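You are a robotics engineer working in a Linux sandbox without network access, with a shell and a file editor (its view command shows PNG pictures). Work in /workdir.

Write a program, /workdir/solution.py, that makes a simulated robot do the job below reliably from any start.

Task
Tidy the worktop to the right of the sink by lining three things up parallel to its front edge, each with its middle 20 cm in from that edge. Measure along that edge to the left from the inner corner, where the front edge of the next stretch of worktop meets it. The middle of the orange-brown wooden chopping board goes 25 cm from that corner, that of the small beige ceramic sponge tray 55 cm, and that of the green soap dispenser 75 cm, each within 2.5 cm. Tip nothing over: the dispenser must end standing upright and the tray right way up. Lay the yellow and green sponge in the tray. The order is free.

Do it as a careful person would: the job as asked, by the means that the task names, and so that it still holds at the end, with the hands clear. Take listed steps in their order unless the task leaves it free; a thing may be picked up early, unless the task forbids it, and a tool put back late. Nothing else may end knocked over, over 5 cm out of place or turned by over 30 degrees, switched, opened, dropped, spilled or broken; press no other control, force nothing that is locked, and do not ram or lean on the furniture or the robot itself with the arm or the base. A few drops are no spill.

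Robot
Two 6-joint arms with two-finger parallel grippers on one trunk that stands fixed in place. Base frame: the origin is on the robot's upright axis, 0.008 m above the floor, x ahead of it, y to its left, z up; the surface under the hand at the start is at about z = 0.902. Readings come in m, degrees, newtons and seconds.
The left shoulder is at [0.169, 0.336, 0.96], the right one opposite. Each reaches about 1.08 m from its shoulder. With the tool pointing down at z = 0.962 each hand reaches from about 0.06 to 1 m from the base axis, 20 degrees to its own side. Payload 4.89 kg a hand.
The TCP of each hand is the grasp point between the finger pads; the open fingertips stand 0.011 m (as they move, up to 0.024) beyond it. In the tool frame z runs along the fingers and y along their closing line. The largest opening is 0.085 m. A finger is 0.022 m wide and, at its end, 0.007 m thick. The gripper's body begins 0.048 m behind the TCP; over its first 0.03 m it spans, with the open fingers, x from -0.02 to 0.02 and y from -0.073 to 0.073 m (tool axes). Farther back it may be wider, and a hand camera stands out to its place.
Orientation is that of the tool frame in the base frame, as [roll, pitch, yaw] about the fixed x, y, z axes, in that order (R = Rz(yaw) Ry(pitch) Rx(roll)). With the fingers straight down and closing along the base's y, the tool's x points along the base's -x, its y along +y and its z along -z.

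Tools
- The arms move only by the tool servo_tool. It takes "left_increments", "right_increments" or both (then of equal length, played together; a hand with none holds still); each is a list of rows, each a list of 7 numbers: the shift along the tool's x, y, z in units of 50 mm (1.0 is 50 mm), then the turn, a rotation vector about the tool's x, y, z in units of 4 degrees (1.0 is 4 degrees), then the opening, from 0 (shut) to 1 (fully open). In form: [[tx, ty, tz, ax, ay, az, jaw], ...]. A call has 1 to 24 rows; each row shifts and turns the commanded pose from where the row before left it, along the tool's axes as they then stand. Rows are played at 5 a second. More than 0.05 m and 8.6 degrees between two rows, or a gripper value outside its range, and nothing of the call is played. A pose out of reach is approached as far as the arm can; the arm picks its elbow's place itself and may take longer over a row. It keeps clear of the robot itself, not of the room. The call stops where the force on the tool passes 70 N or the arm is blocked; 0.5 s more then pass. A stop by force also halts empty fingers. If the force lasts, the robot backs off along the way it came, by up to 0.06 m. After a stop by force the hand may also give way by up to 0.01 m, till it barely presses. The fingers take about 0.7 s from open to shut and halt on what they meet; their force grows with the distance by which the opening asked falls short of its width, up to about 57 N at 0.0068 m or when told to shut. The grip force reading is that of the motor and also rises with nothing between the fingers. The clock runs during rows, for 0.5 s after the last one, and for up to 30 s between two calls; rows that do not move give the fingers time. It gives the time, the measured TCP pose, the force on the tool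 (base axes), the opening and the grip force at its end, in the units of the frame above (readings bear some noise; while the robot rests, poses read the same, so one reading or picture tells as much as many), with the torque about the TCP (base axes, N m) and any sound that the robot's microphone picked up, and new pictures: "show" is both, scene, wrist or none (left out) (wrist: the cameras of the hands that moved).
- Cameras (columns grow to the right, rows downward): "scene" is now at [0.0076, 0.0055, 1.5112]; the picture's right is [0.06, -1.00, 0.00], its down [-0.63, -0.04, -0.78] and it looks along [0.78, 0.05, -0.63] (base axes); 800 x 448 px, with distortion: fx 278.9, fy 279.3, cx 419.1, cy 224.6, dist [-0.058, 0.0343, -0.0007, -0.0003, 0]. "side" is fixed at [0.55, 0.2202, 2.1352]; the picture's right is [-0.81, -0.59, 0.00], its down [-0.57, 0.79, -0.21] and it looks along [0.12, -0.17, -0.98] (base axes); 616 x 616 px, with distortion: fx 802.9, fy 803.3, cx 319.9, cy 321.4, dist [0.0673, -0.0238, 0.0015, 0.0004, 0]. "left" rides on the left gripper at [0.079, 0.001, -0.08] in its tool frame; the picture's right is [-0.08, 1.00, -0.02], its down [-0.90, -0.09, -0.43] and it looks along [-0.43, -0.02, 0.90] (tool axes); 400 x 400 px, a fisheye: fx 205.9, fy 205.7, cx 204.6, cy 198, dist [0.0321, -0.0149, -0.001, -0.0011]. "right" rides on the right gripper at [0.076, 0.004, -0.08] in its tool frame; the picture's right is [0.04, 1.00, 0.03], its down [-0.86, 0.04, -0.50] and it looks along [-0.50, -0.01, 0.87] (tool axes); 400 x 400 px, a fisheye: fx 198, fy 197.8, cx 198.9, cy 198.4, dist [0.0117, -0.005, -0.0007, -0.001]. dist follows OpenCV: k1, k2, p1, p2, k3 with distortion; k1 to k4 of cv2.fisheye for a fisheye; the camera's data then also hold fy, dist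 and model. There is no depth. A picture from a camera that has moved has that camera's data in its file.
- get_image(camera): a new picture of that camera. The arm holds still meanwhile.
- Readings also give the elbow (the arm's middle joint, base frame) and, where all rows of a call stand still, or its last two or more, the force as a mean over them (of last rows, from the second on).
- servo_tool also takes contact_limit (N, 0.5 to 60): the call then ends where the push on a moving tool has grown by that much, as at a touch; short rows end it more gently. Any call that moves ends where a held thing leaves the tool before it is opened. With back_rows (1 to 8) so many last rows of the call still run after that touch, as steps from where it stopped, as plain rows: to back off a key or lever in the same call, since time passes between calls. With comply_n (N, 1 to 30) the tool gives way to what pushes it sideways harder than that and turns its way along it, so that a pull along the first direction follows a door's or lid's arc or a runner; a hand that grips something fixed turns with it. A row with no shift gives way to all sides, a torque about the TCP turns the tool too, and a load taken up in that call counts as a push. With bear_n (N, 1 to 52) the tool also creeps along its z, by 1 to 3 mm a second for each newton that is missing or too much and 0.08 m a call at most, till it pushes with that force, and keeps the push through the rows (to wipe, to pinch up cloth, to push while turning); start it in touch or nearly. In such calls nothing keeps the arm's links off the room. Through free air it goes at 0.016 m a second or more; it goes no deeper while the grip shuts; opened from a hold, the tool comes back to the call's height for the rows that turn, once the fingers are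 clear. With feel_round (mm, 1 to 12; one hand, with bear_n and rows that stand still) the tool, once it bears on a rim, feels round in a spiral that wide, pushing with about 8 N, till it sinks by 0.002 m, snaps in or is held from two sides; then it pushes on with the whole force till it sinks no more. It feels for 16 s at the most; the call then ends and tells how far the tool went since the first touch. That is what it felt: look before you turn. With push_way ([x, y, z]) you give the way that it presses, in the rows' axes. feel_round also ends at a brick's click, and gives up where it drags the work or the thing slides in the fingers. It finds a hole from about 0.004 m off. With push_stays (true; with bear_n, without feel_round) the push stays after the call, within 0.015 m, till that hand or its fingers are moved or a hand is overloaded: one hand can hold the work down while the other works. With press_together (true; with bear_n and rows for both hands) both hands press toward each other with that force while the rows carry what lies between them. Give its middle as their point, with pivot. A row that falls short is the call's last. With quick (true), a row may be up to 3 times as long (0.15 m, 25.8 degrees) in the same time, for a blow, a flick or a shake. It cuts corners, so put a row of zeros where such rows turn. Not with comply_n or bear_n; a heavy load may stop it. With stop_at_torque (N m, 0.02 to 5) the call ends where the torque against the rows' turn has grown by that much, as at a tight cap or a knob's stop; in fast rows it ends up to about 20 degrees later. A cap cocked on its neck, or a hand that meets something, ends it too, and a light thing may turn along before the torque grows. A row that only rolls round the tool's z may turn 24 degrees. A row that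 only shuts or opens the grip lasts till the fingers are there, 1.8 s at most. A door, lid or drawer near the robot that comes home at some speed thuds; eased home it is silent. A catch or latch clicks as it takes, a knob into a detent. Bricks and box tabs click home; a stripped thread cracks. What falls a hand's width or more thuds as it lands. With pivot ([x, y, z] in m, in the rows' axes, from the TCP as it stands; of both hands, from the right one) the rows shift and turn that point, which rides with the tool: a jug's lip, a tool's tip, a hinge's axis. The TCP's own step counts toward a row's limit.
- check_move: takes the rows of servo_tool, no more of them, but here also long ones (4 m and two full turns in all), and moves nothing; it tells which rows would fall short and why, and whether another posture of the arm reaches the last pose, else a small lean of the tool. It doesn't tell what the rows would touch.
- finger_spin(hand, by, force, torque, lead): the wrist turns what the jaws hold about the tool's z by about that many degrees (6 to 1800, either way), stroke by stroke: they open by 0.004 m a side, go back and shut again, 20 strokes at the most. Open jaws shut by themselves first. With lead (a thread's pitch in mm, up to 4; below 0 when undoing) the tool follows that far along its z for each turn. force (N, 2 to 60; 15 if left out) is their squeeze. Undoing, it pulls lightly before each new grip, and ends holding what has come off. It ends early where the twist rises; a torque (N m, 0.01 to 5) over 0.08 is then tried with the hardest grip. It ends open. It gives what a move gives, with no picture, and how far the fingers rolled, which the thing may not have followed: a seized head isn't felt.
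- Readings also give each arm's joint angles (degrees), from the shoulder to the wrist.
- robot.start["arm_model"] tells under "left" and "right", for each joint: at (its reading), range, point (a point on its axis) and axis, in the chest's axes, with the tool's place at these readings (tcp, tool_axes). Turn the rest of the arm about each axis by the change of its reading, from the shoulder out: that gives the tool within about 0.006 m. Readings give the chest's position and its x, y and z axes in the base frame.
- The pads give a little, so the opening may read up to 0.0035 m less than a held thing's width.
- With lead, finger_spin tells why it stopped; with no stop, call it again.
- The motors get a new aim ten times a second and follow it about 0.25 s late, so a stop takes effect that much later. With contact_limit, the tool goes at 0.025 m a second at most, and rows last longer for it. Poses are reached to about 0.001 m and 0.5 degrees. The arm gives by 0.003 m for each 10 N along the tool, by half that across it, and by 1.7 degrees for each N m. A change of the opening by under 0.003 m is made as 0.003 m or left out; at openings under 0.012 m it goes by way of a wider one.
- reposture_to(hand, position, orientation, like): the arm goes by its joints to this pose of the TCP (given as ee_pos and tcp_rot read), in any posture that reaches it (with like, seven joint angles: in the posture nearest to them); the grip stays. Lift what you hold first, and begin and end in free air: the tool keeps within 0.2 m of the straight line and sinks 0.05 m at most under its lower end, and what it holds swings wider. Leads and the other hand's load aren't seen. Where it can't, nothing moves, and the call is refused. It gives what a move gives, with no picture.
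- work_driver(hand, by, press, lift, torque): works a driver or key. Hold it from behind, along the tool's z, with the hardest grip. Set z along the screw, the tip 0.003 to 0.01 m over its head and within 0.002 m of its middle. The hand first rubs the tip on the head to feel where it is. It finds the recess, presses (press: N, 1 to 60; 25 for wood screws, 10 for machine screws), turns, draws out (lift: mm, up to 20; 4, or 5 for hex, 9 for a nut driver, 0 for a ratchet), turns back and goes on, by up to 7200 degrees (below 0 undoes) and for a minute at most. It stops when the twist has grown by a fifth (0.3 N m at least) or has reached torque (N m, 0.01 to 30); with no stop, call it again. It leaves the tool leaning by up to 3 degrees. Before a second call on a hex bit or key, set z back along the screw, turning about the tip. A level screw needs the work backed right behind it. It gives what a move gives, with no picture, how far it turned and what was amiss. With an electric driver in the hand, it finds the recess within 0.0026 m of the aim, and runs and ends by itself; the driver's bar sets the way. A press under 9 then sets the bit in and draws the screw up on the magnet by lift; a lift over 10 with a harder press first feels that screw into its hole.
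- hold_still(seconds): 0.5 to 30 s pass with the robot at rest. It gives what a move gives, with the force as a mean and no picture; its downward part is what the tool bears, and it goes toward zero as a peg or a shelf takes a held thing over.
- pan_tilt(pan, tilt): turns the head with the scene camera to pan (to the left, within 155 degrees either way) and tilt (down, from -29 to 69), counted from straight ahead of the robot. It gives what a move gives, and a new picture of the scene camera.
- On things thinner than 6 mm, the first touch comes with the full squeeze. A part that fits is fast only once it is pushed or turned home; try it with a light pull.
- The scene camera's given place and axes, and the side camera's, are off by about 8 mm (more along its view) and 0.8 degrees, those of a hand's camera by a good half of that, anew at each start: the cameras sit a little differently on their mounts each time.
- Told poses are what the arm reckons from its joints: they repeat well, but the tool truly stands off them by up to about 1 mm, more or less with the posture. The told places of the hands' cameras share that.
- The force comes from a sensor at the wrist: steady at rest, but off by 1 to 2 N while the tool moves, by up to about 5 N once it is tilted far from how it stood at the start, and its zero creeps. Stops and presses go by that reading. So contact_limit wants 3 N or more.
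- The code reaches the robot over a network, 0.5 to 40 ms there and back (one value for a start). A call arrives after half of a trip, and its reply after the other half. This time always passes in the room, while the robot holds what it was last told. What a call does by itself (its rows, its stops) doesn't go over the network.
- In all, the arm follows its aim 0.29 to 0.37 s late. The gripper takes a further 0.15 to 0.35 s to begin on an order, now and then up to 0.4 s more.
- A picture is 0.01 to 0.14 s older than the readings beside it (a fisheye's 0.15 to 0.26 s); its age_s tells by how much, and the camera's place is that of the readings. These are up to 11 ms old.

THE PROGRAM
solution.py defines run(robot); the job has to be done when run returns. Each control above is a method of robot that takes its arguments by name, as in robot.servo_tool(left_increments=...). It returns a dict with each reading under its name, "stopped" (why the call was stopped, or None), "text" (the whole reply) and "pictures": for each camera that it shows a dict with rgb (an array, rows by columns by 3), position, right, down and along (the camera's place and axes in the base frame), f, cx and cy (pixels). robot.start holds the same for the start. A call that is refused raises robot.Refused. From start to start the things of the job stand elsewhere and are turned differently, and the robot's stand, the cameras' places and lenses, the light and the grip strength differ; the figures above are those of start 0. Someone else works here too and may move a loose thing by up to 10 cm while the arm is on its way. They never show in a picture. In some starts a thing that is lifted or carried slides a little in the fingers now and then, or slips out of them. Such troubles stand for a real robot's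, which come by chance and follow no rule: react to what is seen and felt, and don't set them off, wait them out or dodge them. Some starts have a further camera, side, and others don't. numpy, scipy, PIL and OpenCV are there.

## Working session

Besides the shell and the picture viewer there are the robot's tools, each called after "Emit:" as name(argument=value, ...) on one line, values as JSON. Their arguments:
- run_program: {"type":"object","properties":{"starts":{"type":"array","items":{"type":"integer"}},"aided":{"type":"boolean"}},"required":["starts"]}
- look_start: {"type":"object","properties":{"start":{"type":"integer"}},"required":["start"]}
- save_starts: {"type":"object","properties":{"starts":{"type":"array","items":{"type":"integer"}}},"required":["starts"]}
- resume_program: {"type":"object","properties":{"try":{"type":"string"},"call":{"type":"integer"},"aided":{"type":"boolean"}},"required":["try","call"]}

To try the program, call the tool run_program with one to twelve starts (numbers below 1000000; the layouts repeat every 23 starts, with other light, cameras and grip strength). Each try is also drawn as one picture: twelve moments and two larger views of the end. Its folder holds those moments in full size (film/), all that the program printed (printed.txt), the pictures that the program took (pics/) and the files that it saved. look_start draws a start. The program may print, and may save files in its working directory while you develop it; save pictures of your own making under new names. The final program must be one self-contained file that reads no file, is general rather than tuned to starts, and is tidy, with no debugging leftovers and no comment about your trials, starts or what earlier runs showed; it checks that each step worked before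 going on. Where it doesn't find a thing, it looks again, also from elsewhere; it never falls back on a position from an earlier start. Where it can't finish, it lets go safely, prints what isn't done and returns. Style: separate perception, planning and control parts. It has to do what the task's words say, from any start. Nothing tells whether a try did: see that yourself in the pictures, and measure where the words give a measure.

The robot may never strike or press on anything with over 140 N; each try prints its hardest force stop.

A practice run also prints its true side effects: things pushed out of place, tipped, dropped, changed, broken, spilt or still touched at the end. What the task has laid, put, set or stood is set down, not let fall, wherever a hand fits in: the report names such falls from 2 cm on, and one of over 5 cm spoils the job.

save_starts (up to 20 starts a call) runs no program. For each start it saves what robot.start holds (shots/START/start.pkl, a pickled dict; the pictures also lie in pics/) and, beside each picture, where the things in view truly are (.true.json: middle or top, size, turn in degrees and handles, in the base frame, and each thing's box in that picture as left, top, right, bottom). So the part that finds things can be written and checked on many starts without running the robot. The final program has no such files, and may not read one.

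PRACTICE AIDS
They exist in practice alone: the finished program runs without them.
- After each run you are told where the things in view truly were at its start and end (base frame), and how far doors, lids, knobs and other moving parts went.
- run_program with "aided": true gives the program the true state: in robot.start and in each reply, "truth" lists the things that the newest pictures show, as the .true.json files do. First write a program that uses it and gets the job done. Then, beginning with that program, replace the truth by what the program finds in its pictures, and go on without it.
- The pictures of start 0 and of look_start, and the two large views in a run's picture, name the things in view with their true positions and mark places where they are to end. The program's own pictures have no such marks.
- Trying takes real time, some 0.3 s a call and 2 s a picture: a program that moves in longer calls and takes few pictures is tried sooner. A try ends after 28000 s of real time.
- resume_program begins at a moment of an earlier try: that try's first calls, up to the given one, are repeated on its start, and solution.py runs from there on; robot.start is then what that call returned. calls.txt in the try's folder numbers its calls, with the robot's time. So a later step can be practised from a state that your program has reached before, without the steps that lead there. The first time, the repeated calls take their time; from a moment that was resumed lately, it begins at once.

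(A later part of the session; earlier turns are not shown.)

View /workdir/dev/m.png

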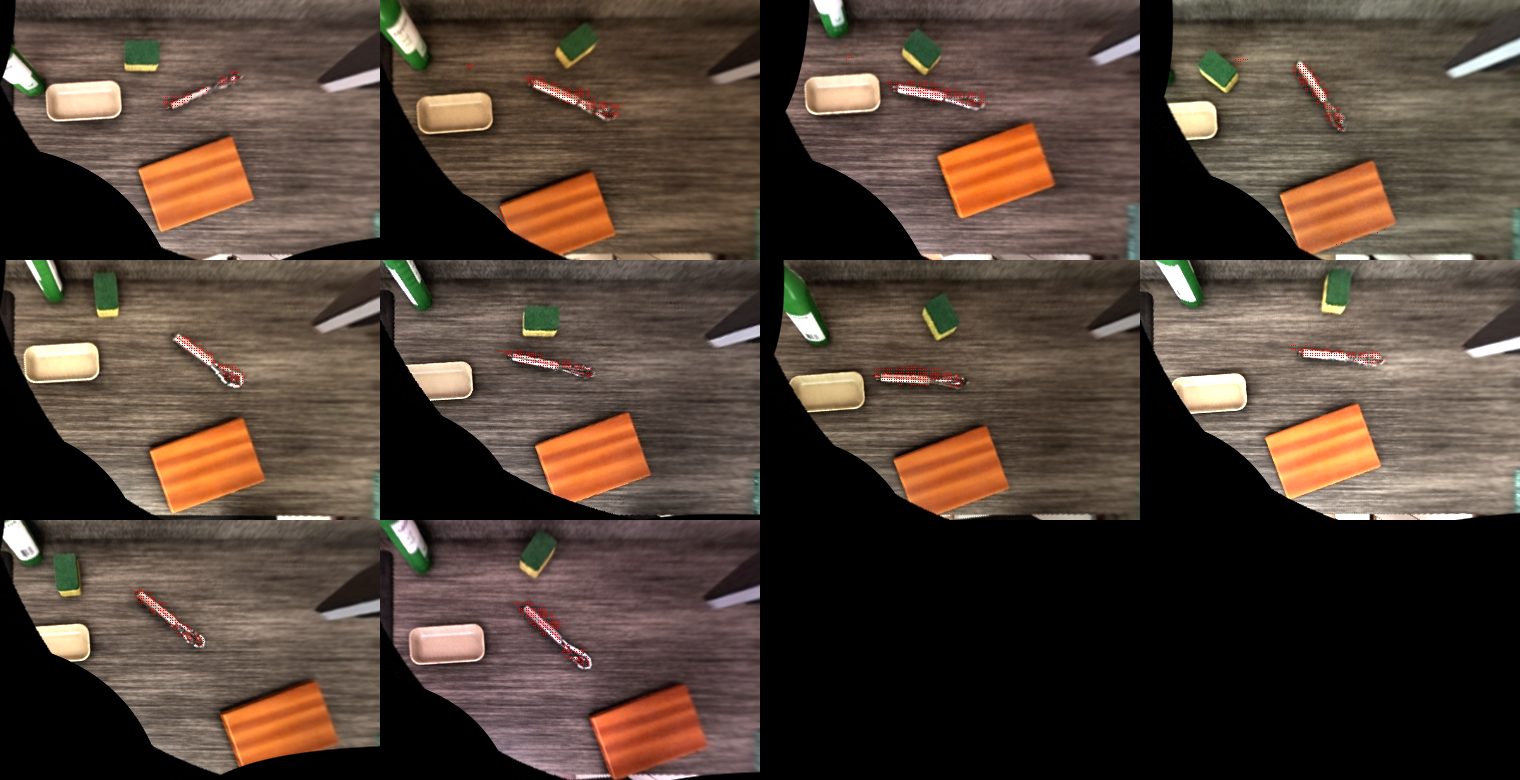

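```bash
cd /workdir && ls -la . src dev && cat src/10_model.py
```

```text
.:
total 40
drwxr-xr-x  8 agent agent 4096 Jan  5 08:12 .
drwxr-xr-x 22 root  root  4096 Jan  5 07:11 ..
drwxr-xr-x  2 agent agent 4096 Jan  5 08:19 dev
drwxr-xr-x  2 agent agent 4096 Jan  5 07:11 pics
drwxr-xr-x 14 agent agent 4096 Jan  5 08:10 runs
drwxr-xr-x 42 agent agent 4096 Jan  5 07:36 shots
-rw-r--r--  1 agent agent 4101 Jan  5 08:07 solution.py
drwxr-xr-x  2 agent agent 4096 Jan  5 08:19 src
drwxr-xr-x  3 agent agent 4096 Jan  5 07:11 start0

dev:
total 2300
drwxr-xr-x 2 agent agent    4096 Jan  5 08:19 .
drwxr-xr-x 8 agent agent    4096 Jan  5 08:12 ..
-rw-r--r-- 1 agent agent    2919 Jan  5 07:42 base.py
-rw-r--r-- 1 agent agent     293 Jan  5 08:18 cal_005_start1.pkl
-rw-r--r-- 1 agent agent     293 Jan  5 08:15 cal_005_start11.pkl
-rw-r--r-- 1 agent agent     293 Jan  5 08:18 cal_005_start13.pkl
-rw-r--r-- 1 agent agent     293 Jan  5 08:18 cal_005_start15.pkl
-rw-r--r-- 1 agent agent     293 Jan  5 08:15 cal_005_start19.pkl
-rw-r--r-- 1 agent agent     293 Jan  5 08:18 cal_005_start22.pkl
-rw-r--r-- 1 agent agent     293 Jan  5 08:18 cal_005_start3.pkl
-rw-r--r-- 1 agent agent     293 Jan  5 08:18 cal_005_start4.pkl
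-rw-r--r-- 1 agent agent     293 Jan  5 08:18 cal_005_start6.pkl
-rw-r--r-- 1 agent agent     293 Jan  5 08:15 cal_005_start8.pkl
-rw-r--r-- 1 agent agent    1292 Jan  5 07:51 cam.py
-rw-r--r-- 1 agent agent    2720 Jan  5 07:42 e1.py
-rw-r--r-- 1 agent agent    2466 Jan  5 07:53 e2.py
-rw-r--r-- 1 agent agent    1182 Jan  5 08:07 e3.py
-rw-r--r-- 1 agent agent    2344 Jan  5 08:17 lib.py
-rw-r--r-- 1 agent agent 1275186 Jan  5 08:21 m.png
-rw-r--r-- 1 agent agent  956856 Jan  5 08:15 m2.png
-rw-r--r-- 1 agent agent     730 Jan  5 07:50 mlog.py
-rw-r--r-- 1 agent agent     623 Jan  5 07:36 montage.py
-rw-r--r-- 1 agent agent     604 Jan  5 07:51 t1.py
-rw-r--r-- 1 agent agent     933 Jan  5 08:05 t2.py
-rw-r--r-- 1 agent agent     393 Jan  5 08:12 t3.py
-rw-r--r-- 1 agent agent    1007 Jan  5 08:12 t4.py
-rw-r--r-- 1 agent agent    2350 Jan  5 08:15 t5.py
-rw-r--r-- 1 agent agent     304 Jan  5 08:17 t6.py
-rw-r--r-- 1 agent agent    1439 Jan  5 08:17 t7.py
-rw-r--r-- 1 agent agent    1559 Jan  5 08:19 t8.py
-rw-r--r-- 1 agent agent    1093 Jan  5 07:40 truth.py

src:
total 40
drwxr-xr-x 2 agent agent  4096 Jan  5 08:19 .
drwxr-xr-x 8 agent agent  4096 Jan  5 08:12 ..
-rw-r--r-- 1 agent agent 11040 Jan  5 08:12 10_model.py
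-rw-r--r-- 1 agent agent  7238 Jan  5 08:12 20_camera.py
-rw-r--r-- 1 agent agent 11497 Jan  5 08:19 30_scene.py
"""Lines up a chopping board, a sponge tray and a soap dispenser, and lays the sponge in the tray.

Parts: models of the robot and the things, perception, planning, control, and the job itself.
Lengths are in metres, angles in degrees, and poses are 4 x 4 matrices in the base frame. The
worktop's frame stands at the inner corner: x points in from the front edge, y to the left along it.
"""
from dataclasses import dataclass, field, replace
from functools import cached_property
from itertools import combinations, product

import cv2
import numpy as np
from scipy import ndimage
from scipy.optimize import least_squares
from scipy.spatial import ConvexHull, cKDTree
from scipy.spatial.transform import Rotation

BOARD, TRAY, SPONGE, DISPENSER = "chopping board", "sponge tray", "sponge", "soap dispenser"
HANDS = ("left", "right")
FROM_EDGE = 0.20
FROM_CORNER = {BOARD: 0.25, TRAY: 0.55, DISPENSER: 0.75}


# --------------------------------------------------------------------------------------------------
# Geometry
# --------------------------------------------------------------------------------------------------

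def shift(x=0.0, y=0.0, z=0.0):
    pose = np.eye(4)
    pose[:3, 3] = x, y, z
    return pose


def turn(axes, angles):
    pose = np.eye(4)
    pose[:3, :3] = Rotation.from_euler(axes, angles, degrees=True).as_matrix()
    return pose


def inverse(pose):
    return np.linalg.inv(pose)


def transform(pose, points):
    return np.asarray(points, float) @ pose[:3, :3].T + pose[:3, 3]


def unit(vectors):
    return vectors / np.linalg.norm(vectors, axis=-1, keepdims=True)


def heading_of(pose):
    return np.degrees(np.arctan2(pose[1, 0], pose[0, 0]))


def wrapped(angle, period=360.0):
    return (angle + period / 2) % period - period / 2


def apart(a, b):
    """The distance and the angle between two poses."""
    cosine = (np.trace(a[:3, :3].T @ b[:3, :3]) - 1) / 2
    return np.linalg.norm(a[:3, 3] - b[:3, 3]), np.degrees(np.arccos(np.clip(cosine, -1, 1)))


def between(a, b, fractions):
    """Poses on the straight way from a to b."""
    fractions = np.asarray(fractions, float)[:, None]
    rotation = Rotation.from_matrix(a[:3, :3].T @ b[:3, :3]).as_rotvec()
    poses = np.tile(a, (len(fractions), 1, 1))
    poses[:, :3, :3] = a[:3, :3] @ Rotation.from_rotvec(fractions * rotation).as_matrix()
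    poses[:, :3, 3] += fractions * (b[:3, 3] - a[:3, 3])
    return poses


def grid(xs, ys, z=0.0):
    """The points of a level grid, one row for each x."""
    x, y = np.meshgrid(xs, ys, indexing="ij")
    return np.stack([x, y, np.full(x.shape, float(z))], -1)


def pointing(heading=0.0, lean=0.0):
    """The tool's orientation with the fingers leaning from straight down toward the heading."""
    return turn("z", heading) @ turn("y", 180 - lean)


# --------------------------------------------------------------------------------------------------
# Models of the robot and the things
# --------------------------------------------------------------------------------------------------

FULL_OPENING = 0.085


def fingertip_reach(opening):
    """How far the fingertips stand beyond the TCP: they swing forward as they shut."""
    return float(np.interp(opening, [0, 0.03, 0.05, 0.07, 0.085], [0.0245, 0.0235, 0.021, 0.0165, 0.011]))


def hand_spheres(opening):
    """Spheres (x, y, z, radius in the tool frame) that cover the gripper and its camera."""
    tip, pad = fingertip_reach(opening), opening / 2
    spheres = [(0, 0, z, 0.041) for z in (-0.125, -0.155, -0.185, -0.215)]
    spheres += [(0.087, 0, -0.097, 0.032), (0.052, 0, -0.12, 0.02)]
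    for side in (-1, 1):
        spheres += [(x, side * (pad + 0.005), tip - 0.005, 0.0055) for x in (-0.0065, 0.0065)]
        spheres += [(x, side * (pad + 0.006), tip - back, 0.0075)
                    for x in (-0.005, 0.005) for back in (0.016, 0.027, 0.038)]
        knuckle = np.array([0, side * (pad + 0.024), tip - 0.056, 0.016])
        outer_root, inner_root = (0, side * 0.06, tip - 0.1, 0.016), (0, side * 0.016, -0.072, 0.022)
        spheres += list(np.linspace(knuckle, outer_root, 4))
        spheres += list(np.linspace(knuckle - (0, side * 0.016, 0, 0), inner_root, 4))
        spheres += [(0, side * 0.028, -0.092, 0.024)]
        spheres += [(-0.044, side * 0.01, z, 0.017) for z in (-0.1, -0.118)]
    return np.array(spheres, float)


def moved_spheres(poses, spheres):
    """The spheres as they ride on each of the poses."""
    centres = np.einsum("nij,kj->nki", poses[:, :3, :3], spheres[:, :3]) + poses[:, None, :3, 3]
    return np.dstack([centres, np.broadcast_to(spheres[:, 3], centres.shape[:2])])


class Arm:
    """Kinematics of one arm, for many postures at once. Joint angles are in radians."""

    def __init__(self, start, hand):
        model, chest = start["arm_model"][hand], np.eye(4)
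        chest[:3, :3], chest[:3, 3] = np.transpose(start["chest axes"]), start["chest position"]
        self.used = np.any(model["axis"], axis=1)
        self.axes = unit(np.array(model["axis"])[self.used] @ chest[:3, :3].T)
        self.points = transform(chest, np.array(model["point"])[self.used])
        self.rest = np.radians(model["at"])[self.used]
        self.limits = np.radians(model["range"])[self.used]
        tool = shift(*model["tcp"])
        tool[:3, :3] = Rotation.from_matrix(np.transpose(model["tool_axes"])).as_matrix()
        self.tool = chest @ tool

    def forward(self, joints):
        """The tool's pose, and a point on each joint's axis and that axis."""
        link = np.tile(np.eye(4), (len(joints), 1, 1))
        points, axes = [], []
        for axis, point, angles in zip(self.axes, self.points, (joints - self.rest).T):
            axes.append(link[:, :3, :3] @ axis)
            points.append(link[:, :3, :3] @ point + link[:, :3, 3])
            step = np.tile(np.eye(4), (len(joints), 1, 1))
            step[:, :3, :3] = Rotation.from_rotvec(angles[:, None] * axis).as_matrix()
            step[:, :3, 3] = point - step[:, :3, :3] @ point
            link = link @ step
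        return link @ self.tool, np.stack(points, 1), np.stack(axes, 1)

    def solve(self, poses):
        """The joints for each pose, and their margin in degrees from limits and singular postures."""
        joints = np.tile(self.rest, (len(poses), 1))
        unsolved = np.arange(len(poses))
        for _ in range(25):
            tool, points, axes = self.forward(joints[unsolved])
            wanted = poses[unsolved]
            twist = Rotation.from_matrix(wanted[:, :3, :3] @ tool[:, :3, :3].transpose(0, 2, 1))
            error = np.hstack([wanted[:, :3, 3] - tool[:, :3, 3], twist.as_rotvec()])
            jacobian = np.dstack([np.cross(axes, tool[:, None, :3, 3] - points), axes])
            normal = jacobian @ jacobian.transpose(0, 2, 1) + 1e-3 * np.eye(6)
            step = np.linalg.solve(normal, jacobian @ error[..., None])[..., 0]
            step /= np.maximum(1, np.abs(step).max(1, keepdims=True) / 0.35)
            joints[unsolved] = np.clip(joints[unsolved] + step, *self.limits.T)
            unsolved = unsolved[np.abs(error).max(1) > 5e-4]
            if not len(unsolved):
                break
        room = np.column_stack([joints - self.limits[:, 0], self.limits[:, 1] - joints,
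                                np.arcsin(np.abs(np.sin(joints[:, 4]))) - 0.15])
        margin = np.degrees(room.min(1))
        margin[unsolved] = -np.inf
        return joints, margin

    def spheres(self, joints, opening):
        """Spheres that cover the arm and its hand in each posture."""
        tool, points, axes = self.forward(joints)
        shoulder, elbow, forearm_end, wrist = (points[:, i] for i in (1, 2, 3, 4))
        across, along = axes[:, 1], tool[:, :3, 2]
        upper_end = elbow + 1.15 * across * np.sum((shoulder - elbow) * across, 1, keepdims=True)
        hub = tool[:, :3, 3] + along * np.sum((wrist - tool[:, :3, 3]) * along, 1, keepdims=True)
        links = [(shoulder, upper_end, 0.065, 7), (elbow, forearm_end, 0.052, 9)]
        links += [(a + 0.035 * unit(a - b), b, 0.046, 5)
                  for a, b in ((forearm_end, wrist), (wrist, hub), (hub, hub + 0.01 * along))]
        parts = [np.dstack([np.linspace(a, b, count, axis=1), np.full((len(a), count), radius)])
                 for a, b, radius, count in links]
        return np.concatenate([moved_spheres(tool, hand_spheres(opening))] + parts, 1)


def ring(height, half_length, half_width, radius):
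    """Points round a level rectangle with rounded corners."""
    points = []
    for quarter, signs in enumerate([(1, 1), (-1, 1), (-1, -1), (1, -1)]):
        angles = (quarter + np.linspace(0, 1, 7)) * np.pi / 2
        centre = np.multiply(signs, (half_length - radius, half_width - radius))
        points += [(*(centre + radius * np.array([np.cos(a), np.sin(a)])), height) for a in angles]
    return np.array(points)


# Cross-sections of each thing from the foot up: height, half length, half width, corner radius.
SECTIONS = {
    BOARD: [(0.001, 0.124, 0.084, 0.003), (0.016, 0.125, 0.085, 0.003)],
    TRAY: [(0.0, 0.081, 0.036, 0.014), (0.026, 0.09, 0.045, 0.022)],
    SPONGE: [(0.001, 0.04, 0.025, 0.003), (0.025, 0.04, 0.025, 0.003)],
    DISPENSER: [(0.001, 0.026, 0.026, 0.026), (0.112, 0.026, 0.026, 0.026), (0.152, 0.012, 0.012, 0.012)],
}
PUMP_SECTIONS = [(0.165, 0.013, 0.013, 0.013), (0.185, 0.035, 0.035, 0.035), (0.198, 0.035, 0.035, 0.035)]
TRAY_FLOOR = 0.005


@dataclass(frozen=True, eq=False)
class Thing:
    """A thing where it was seen: its frame stands in the middle of its foot, with x along it."""
    name: str
    pose: np.ndarray
    scale: float = 1.0

    @property
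    def place(self):
        return self.pose[:3, 3]

    @property
    def height(self):
        return SECTIONS[self.name][-1][0] * self.scale

    def outline(self):
        """Points whose convex hull is the thing's coloured body."""
        return transform(self.pose, OUTLINES[self.name] * self.scale)

    def body(self):
        """Points all over the thing, some millimetres apart."""
        return transform(self.pose, BODIES[self.name] * self.scale)


def body_points(sections, spacing=0.007):
    """Points that fill the solid with these cross-sections."""
    sections, layers = np.array(sections), []
    for height in np.linspace(0, sections[-1, 0], int(sections[-1, 0] / 0.01) + 2):
        length, width, radius = (np.interp(height, sections[:, 0], sections[:, i]) for i in (1, 2, 3))
        xs, ys = (np.linspace(-half, half, 2 * int(half / spacing) + 3) for half in (length, width))
        points = grid(xs, ys, height).reshape(-1, 3)
        beyond = np.maximum(np.abs(points[:, :2]) - (length - radius, width - radius), 0)
        layers.append(points[np.linalg.norm(beyond, axis=1) < radius + 0.0015])
    return np.vstack(layers)


OUTLINES = {name: np.vstack([ring(*section) for section in SECTIONS[name]]) for name in SECTIONS}
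BODIES = {name: body_points(SECTIONS[name] + PUMP_SECTIONS * (name == DISPENSER)) for name in SECTIONS}
```

```bash
cd /workdir && cat src/20_camera.py src/30_scene.py
```

```text
# --------------------------------------------------------------------------------------------------
# Perception: cameras
# --------------------------------------------------------------------------------------------------

class View:
    """A picture with its camera model. The mount is the camera's error: a shift and a rotation vector."""

    def __init__(self, camera, picture, robot_spheres, mount):
        self.camera, self.rgb, self.robot_spheres = camera, np.asarray(picture["rgb"]), robot_spheres
        self.told = shift(*picture["position"])
        axes = np.column_stack([picture["right"], picture["down"], picture["along"]])
        self.told[:3, :3] = Rotation.from_matrix(axes).as_matrix()
        self.focal = np.array([picture["f"], picture.get("fy", picture["f"])], float)
        self.centre = np.array([picture["cx"], picture["cy"]], float)
        self.angles, self.radii = self.lens_curve(picture)
        self.pose = self.mounted(mount)

    @staticmethod
    def lens_curve(picture):
        """A table of the angle from the optical axis against the radius in the picture."""
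        angles, k = np.linspace(0, 1.25, 500), np.append(picture.get("dist", []), np.zeros(5))
        if picture.get("model") == "fisheye":
            return angles, angles * np.polyval([k[3], k[2], k[1], k[0], 1], angles ** 2)
        radii = np.tan(angles) * np.polyval([k[4], k[1], k[0], 1], np.tan(angles) ** 2)
        return angles, np.maximum.accumulate(radii)

    def mounted(self, mount):
        error = shift(*mount[:3])
        error[:3, :3] = Rotation.from_rotvec(mount[3:]).as_matrix()
        return self.told @ error

    @property
    def eye(self):
        return self.pose[:3, 3]

    def project(self, points):
        local = transform(inverse(self.pose), points)
        off_axis = np.linalg.norm(local[..., :2], axis=-1, keepdims=True) + 1e-12
        radius = np.interp(np.arctan2(off_axis, local[..., 2:]), self.angles, self.radii, right=50)
        return local[..., :2] / off_axis * radius * self.focal + self.centre

    def local_rays(self, pixels):
        flat = (np.asarray(pixels, float) - self.centre) / self.focal
        radius = np.linalg.norm(flat, axis=-1, keepdims=True) + 1e-12
        angle = np.interp(radius, self.radii, self.angles)
        return np.concatenate([flat / radius * np.sin(angle), np.cos(angle)], -1)

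    def rays(self, pixels):
        return self.local_rays(pixels) @ self.pose[:3, :3].T

    def sample(self, image, points):
        """The values of an image of this view at a grid of points; zero outside the picture."""
        pixels = self.project(points).astype(np.float32)
        return cv2.remap(image.astype(np.float32), pixels[..., 0], pixels[..., 1], cv2.INTER_LINEAR)

    def sees(self, points):
        return self.sample(self.clear, points) > 0.99

    @cached_property
    def pixel_rays(self):
        return self.local_rays(np.dstack(np.indices(self.rgb.shape[:2])[::-1])).astype(np.float32)

    @cached_property
    def clear(self):
        """The pixels that show the room: inside the lens's circle and not behind the robot."""
        off_axis = np.degrees(np.arccos(self.pixel_rays[..., 2])).astype(int)
        lit = cv2.blur(self.rgb, (5, 5)).max(2) > 25
        share_lit = np.bincount(off_axis[lit], minlength=90) / (np.bincount(off_axis.ravel(), minlength=90) + 1)
        clear = off_axis < np.flatnonzero(share_lit > 0.1).max(initial=0) - 1
        clear[:2] = clear[-2:] = clear[:, :2] = clear[:, -2:] = False
        for centre, radius in zip(transform(inverse(self.pose), self.robot_spheres[:, :3]),
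                                  self.robot_spheres[:, 3] + 0.004):
            distance = np.linalg.norm(centre)
            if distance > radius + 0.01 and centre[2] > 0:
                clear &= self.pixel_rays @ centre.astype(np.float32) < np.sqrt(distance ** 2 - radius ** 2)
        return clear

    @cached_property
    def log_rgb(self):
        return np.log(cv2.GaussianBlur(self.rgb.astype(np.float32), (0, 0), 0.6) + 6)

    def remount(self, mount):
        self.pose = self.mounted(mount)
        self.__dict__.pop("clear", None)


def on_level(eyes, rays, height):
    """Where rays come down on the level plane of that height."""
    return eyes + rays * (height - eyes[..., 2:]) / np.minimum(rays[..., 2:], -1e-3)


def grain_map(view, points):
    """The fine texture that the view shows at a grid of points, and where it shows any."""
    grey, seen = view.sample(view.log_rgb.mean(2), points), view.sees(points)
    seen &= unit(points - view.eye)[..., 2] < -0.5
    return np.clip(cv2.GaussianBlur(grey, (0, 0), 0.8) - cv2.GaussianBlur(grey, (0, 0), 4), -0.15, 0.15), seen


def patch_matches(first, second, half=16, reach=14):
    """Pairs of places in two grain maps that show the same patch."""
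    (grain_a, seen_a), (grain_b, seen_b) = first, second
    usable = ndimage.minimum_filter(seen_a & seen_b, 2 * half + 9, mode="constant")
    wide = half + reach
    for row, col in product(*(range(wide, size - wide, 22) for size in usable.shape)):
        if not usable[row, col]:
            continue
        patch = grain_a[row - half:row + half + 1, col - half:col + half + 1]
        area = grain_b[row - wide:row + wide + 1, col - wide:col + wide + 1]
        score = cv2.matchTemplate(area, patch, cv2.TM_CCOEFF_NORMED)
        i, j = np.unravel_index(score.argmax(), score.shape)
        if score[i, j] > 0.65 and 0 < i < 2 * reach and 0 < j < 2 * reach:
            fine = [(s[0] - s[2]) / (2 * (s[0] - 2 * s[1] + s[2]) - 1e-9)
                    for s in (score[i - 1:i + 2, j], score[i, j - 1:j + 2])]
            yield (row, col), (row + i - reach + fine[0], col + j - reach + fine[1])


def calibrate(views, height, height_spread):
    """A hand camera's mount and the worktop's height that bring the grain in its views to agree."""
    cell, origin = 0.0015, np.mean([view.eye for view in views], 0)[:2] - (0.25, 0.6)
    points = grid(origin[0] + cell * np.arange(480), origin[1] + cell * np.arange(800), height)
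    maps = [grain_map(view, points) for view in views]
    indices, rays = [], []
    for pair in combinations(range(len(views)), 2):
        for places in patch_matches(maps[pair[0]], maps[pair[1]]):
            indices.append(pair)
            rays.append([transform(inverse(views[i].pose), [*(origin + cell * np.array(place)), height])
                         for i, place in zip(pair, places)])
    if len(indices) < 30:
        return None
    indices, rays = np.array(indices), np.array(rays)
    spread = np.array([0.004] * 3 + [0.007] * 3 + [height_spread])

    def mismatch(x):
        poses = np.array([view.mounted(x[:6] * spread[:6]) for view in views])[indices]
        hits = on_level(poses[..., :3, 3], np.einsum("nkij,nkj->nki", poses[..., :3, :3], rays),
                        height + x[6] * spread[6])
        return (hits[:, 0] - hits[:, 1])[:, :2].ravel()

    x = np.zeros(7)
    for tolerance in (0.01, 0.004, 0.002, 0.001, 0.0007, 0.0007):
        weights = 1 / np.sqrt(1 + (mismatch(x) / tolerance) ** 4) / 0.0015
        x = least_squares(lambda x: np.append(weights * mismatch(x), x), x).x
    return x[:6] * spread[:6], height + x[6] * spread[6]


# --------------------------------------------------------------------------------------------------
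# Perception: the worktop
# --------------------------------------------------------------------------------------------------

WORKTOP_DEPTH, WORKTOP_LENGTH, FRONT_FACE = 0.62, 0.92, 0.045


def disagreement(views, points, ignoring=(), sheen=0):
    """How much views of one camera differ at a grid of points: little where the surface really is.

    The things in ignoring are left out, as are differences that are wider than sheen cells.
    """
    samples = []
    for view in views:
        usable = view.clear.copy()
        for thing in ignoring:
            usable &= outside_of(view, thing.body(), view.pixel_rays) > 0.008
        samples.append((view.camera, view.sample(view.log_rgb, points), view.sample(usable, points) > 0.99))
    worst = np.full(points.shape[:2], np.nan)
    for (camera_a, a, seen_a), (camera_b, b, seen_b) in combinations(samples, 2):
        both = seen_a & seen_b
        if camera_a != camera_b or both.sum() < 2000:
            continue
        difference = cv2.GaussianBlur((a - b - np.median((a - b)[both], 0)) * both[..., None], (0, 0), 0.8)
        if sheen:
            coded = np.clip(128 + 128 * difference, 0, 255).astype(np.uint8)
            difference -= cv2.medianBlur(coded, sheen) / 128 - 1
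        worst = np.fmax(worst, np.where(both, np.abs(difference).max(2), np.nan))
    return worst


def step_strength(gaps, width):
    """For each row of a map, how much more gap there is in the rows before it than in those after."""
    known = np.isfinite(gaps)
    total, count = (np.cumsum(np.pad(values, ((width + 1, width), (0, 0))), 0)
                    for values in (np.where(known, gaps, 0), known))
    count = count[width:] - count[:-width]
    mean = np.where(count > width / 3, (total[width:] - total[:-width]) / np.maximum(count, 1), np.nan)
    return np.nansum(mean[:len(gaps)] - mean[width:width + len(gaps)], 1)


def gap_map(views, frame, xs, ys):
    """From 0 where the views show a surface in the frame's plane to 1 where they look past it."""
    return np.clip((disagreement(views, transform(frame, grid(xs, ys))) - 0.15) / 0.25, 0, 1)


def find_front_edge(views, guess, reach, swing):
    """The guessed frame, put on the front edge within that reach and swing; None if none shows."""
    cell = 0.002
    xs, ys = np.arange(-0.3, 0.35, cell), np.arange(0.04, WORKTOP_LENGTH, cell)
    gaps, best = gap_map(views, guess, xs, ys), (0.1, None)
    rows, cols = np.indices(gaps.shape)
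    for angle in np.linspace(-swing, swing, 41):
        slant = -np.tan(np.radians(angle)) * (cols - cols.mean())
        sheared = ndimage.map_coordinates(gaps, [rows + slant, cols], order=1, cval=np.nan)
        strength = (step_strength(sheared, 15) + step_strength(sheared, 3)) / 2 * cell * (np.abs(xs) < reach)
        if strength.max() > best[0]:
            middle = shift(xs[strength.argmax()] - cell / 2, ys.mean())
            best = strength.max(), guess @ middle @ turn("z", angle) @ shift(0, -ys.mean())
    return best[1]


def find_corner(views, edge):
    """The frame on the front edge, slid along it to where the next stretch begins; None if none shows."""
    cell = 0.002
    xs, ys = np.arange(-0.06, 0.3, cell), np.arange(-0.5, 0.5, cell)
    strip = xs < -0.008
    gaps = gap_map(views, edge, xs, ys)[strip].T
    strength = (step_strength(gaps, 60) + step_strength(gaps, 8)) / 2 / strip.sum()
    if strength.max() < 0.45:
        return None
    end = ys[strength.argmax()]
    # The gap seems to end early, by as much as the steepest view sees of the next stretch's front face.
    there = transform(edge, grid(xs[strip], [end]))
    eyes = transform(inverse(edge), [view.eye for view in views if view.sees(there).mean() > 0.3])
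    return edge @ shift(0, end - FRONT_FACE * max(0.0, np.min((eyes[:, 1] - end) / eyes[:, 2])))


def find_clutter(views, worktop, things):
    """Points on whatever else lies on the worktop, such as a utensil."""
    cell = 0.002
    xs, ys = np.arange(0.015, WORKTOP_DEPTH - 0.02, cell), np.arange(0.05, WORKTOP_LENGTH - 0.01, cell)
    odd = disagreement(views, transform(worktop, grid(xs, ys)), things, sheen=41) > 0.33
    odd = ndimage.binary_opening(ndimage.binary_closing(odd, iterations=2), iterations=3)
    labels, _ = ndimage.label(odd)
    odd &= (np.bincount(labels.ravel()) * cell ** 2 > 0.0008)[labels]
    # A raised thing also disturbs the worktop that it hides, so that part is trimmed off.
    raised, solid = grid(xs, ys, 0.018), odd.copy()
    for view in views:
        eye = transform(inverse(worktop), view.eye)
        behind = (on_level(eye, raised - eye, 0)[..., :2] - (xs[0], ys[0])) / cell
        hidden = ndimage.map_coordinates(odd, behind.transpose(2, 0, 1), order=0, cval=True)
        solid &= hidden | (unit(raised - eye)[..., 2] > -0.7) | ~view.sees(transform(worktop, raised))
    places = grid(xs, ys)[::3, ::3][solid[::3, ::3]]
    return transform(worktop, np.vstack([places + (0, 0, height) for height in (0.008, 0.018, 0.028)]))


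# --------------------------------------------------------------------------------------------------
# Perception: the things
# --------------------------------------------------------------------------------------------------

def outside_of(view, points, local_rays):
    """How far each ray passes outside the convex hull of the points; negative where it hits."""
    local = transform(inverse(view.pose), points)
    axis = unit(unit(local).mean(0))
    across = np.linalg.svd(axis[None])[2][1:]
    sides = ConvexHull(local @ across.T / np.maximum(local @ axis, 0.005)[:, None]).equations
    normals = unit(sides[:, :2] @ across + sides[:, 2:] * axis).astype(local_rays.dtype)
    return (local_rays @ normals.T).max(-1) * np.linalg.norm(local.mean(0))


def colour_masks(view, worktop, name):
    """The pixels in a thing's colours, and those that may be part of it; the worktop counts as grey."""
    top = transform(worktop, grid(np.arange(0.02, WORKTOP_DEPTH, 0.01), np.arange(0, WORKTOP_LENGTH, 0.01)))
    seen = view.sees(top)
    grey = np.median(view.sample(view.log_rgb, top)[seen] if seen.any() else view.log_rgb[view.clear], 0)
    red, green, blue = np.moveaxis(view.log_rgb - grey, 2, 0)
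    orange = (red - green > 0.2) & (red - blue > 0.45) & (red > -0.9)
    verdant = (2 * green - red - blue > 0.33) & (green > -1.0) & ~orange
    beige = (red - blue + 0.3 * green > 0.13) & (green > -0.4) & ~orange & ~verdant
    mask = {BOARD: orange, TRAY: beige, SPONGE: verdant, DISPENSER: verdant & (green - red > 0.4)}[name]
    also = {TRAY: verdant, DISPENSER: green > 0.1}.get(name, False)
    # Only rays that pass low over the worktop can meet the thing.
    camera = inverse(worktop) @ view.pose
    rays = view.pixel_rays @ camera[:3, :3].T
    low = on_level(camera[:3, 3], rays, 0)
    high = on_level(camera[:3, 3], rays, min(SECTIONS[name][-1][0] + 0.03, camera[2, 3]))
    above = (np.maximum(low, high)[..., :2] > (-0.06 if name == BOARD else 0.003, 0)).all(2)
    above &= (np.minimum(low, high)[..., :2] < (WORKTOP_DEPTH + 0.01, WORKTOP_LENGTH + 0.15)).all(2)
    mask = ndimage.binary_opening(ndimage.binary_closing(mask), np.ones((3, 3)))
    return mask & above, mask | also


def first_guesses(view, worktop, name, mask):
    """Rough poses of a thing from the largest patches of its colour."""
    labels, _ = ndimage.label(mask)
    sizes, level = np.bincount(labels.ravel())[1:], worktop[2, 3]
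    for label in [i + 1 for i in np.argsort(-sizes)[:4] if sizes[i] > 25]:
        rays = view.rays(np.argwhere(labels == label)[:, ::-1])
        if name == DISPENSER:
            feet = on_level(view.eye, rays, level)
            nearest = feet[np.argsort(np.linalg.norm(feet - view.eye, axis=1))[:len(feet) // 50 + 3]].mean(0)
            yield Thing(name, shift(*(nearest[:2] + SECTIONS[name][0][1] * unit((nearest - view.eye)[:2])), level))
            continue
        top = on_level(view.eye, rays, level + 0.7 * SECTIONS[name][-1][0])
        middle, sides, angle = cv2.minAreaRect(top[:, :2].astype(np.float32))
        if np.prod(sides) > np.prod(SECTIONS[name][-1][1:3]):
            for extra in (0, 90):
                yield Thing(name, shift(*middle, level) @ turn("z", angle + extra))


def fit_outline(view, clear, mask, guess, spread):
    """The guess, moved till its outline lies on the mask's border; None if too little of that shows.

    The spread tells how far it may shift along and turn about its own axes.
    """
    border = ndimage.binary_fill_holes(mask)
    border &= ~ndimage.binary_erosion(border) & ndimage.binary_erosion(clear, iterations=2)
    rays = view.pixel_rays[border].astype(float)
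    rays = rays[outside_of(view, guess.outline(), rays) < 0.025]
    if len(rays) < 25:
        return None
    if guess.name == DISPENSER:  # Its labels cut into the green, so only the outer border counts.
        rays = rays[outside_of(view, transform(view.pose, rays), rays) > -2.5 / view.focal[0]]
    rays = rays[::len(rays) // 200 + 1]
    pixel = np.linalg.norm(guess.place - view.eye) / view.focal[0]
    spread = np.array([*spread, 0.02, 0.7 * pixel])
    free = spread > 0

    def varied(x):
        change = np.zeros(len(spread))
        change[free] = x * spread[free]
        pose = guess.pose @ shift(*change[:3]) @ turn("xyz", change[3:6])
        return replace(guess, pose=pose, scale=1 + change[6]), change[7]

    def misses(x):
        thing, blur = varied(x)
        return outside_of(view, thing.outline(), rays) - blur

    x = np.zeros(free.sum())
    for tolerance in (0.02, 0.008, 0.004, 0.002, 0.001):
        weights = np.sqrt(40 / len(rays) / (1 + (misses(x) / max(tolerance, pixel)) ** 4)) / pixel
        x = least_squares(lambda x: np.append(weights * misses(x), x), x, method="lm", ftol=1e-3).x
    return varied(x)[0]


def likeness(view, clear, mask, fill, thing):
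    """Near 1 where the thing is well in view and its outline holds its colours, with none around it."""
    outside = outside_of(view, thing.outline(), view.pixel_rays)
    inner, around = clear & (outside < -0.001), clear & (outside > 0.002) & (outside < 0.01)
    in_view = view.sample(clear, thing.body()[None, ::5]).mean()
    if inner.sum() < 30 or not around.any() or in_view < 0.35 or abs(thing.scale - 1) > 0.1:
        return 0.0
    return min(fill[inner].mean(), 3 * mask[inner].mean()) - mask[around].mean() - 0.15 * (1 - in_view)


RESTING = (0.05, 0.05, 0, 0, 0, 30)


def find_thing(view, worktop, name, known, spread=RESTING):
    """The best sighting of a thing in a view and its likeness, or (None, 0).

    The known things serve as first guess and keep the two green ones from being mixed up.
    """
    mask, fill = colour_masks(view, worktop, name)
    clear = view.clear
    rival = known.get({SPONGE: DISPENSER, DISPENSER: SPONGE}.get(name))
    if rival:
        clear = clear & (outside_of(view, rival.outline(), view.pixel_rays) > 0.003)
    mask = mask & clear
    guesses = [known[name]] if name in known else []
    if spread is RESTING:
        guesses += first_guesses(view, worktop, name, mask)
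    best = None, 0.0
    for guess in guesses:
        thing = fit_outline(view, clear, mask, guess, spread)
        score = likeness(view, clear, mask, fill, thing) if thing else 0.0
        if score > max(best[1], 0.72):
            best = thing, score
        if score > 0.93:
            break
    return best
```

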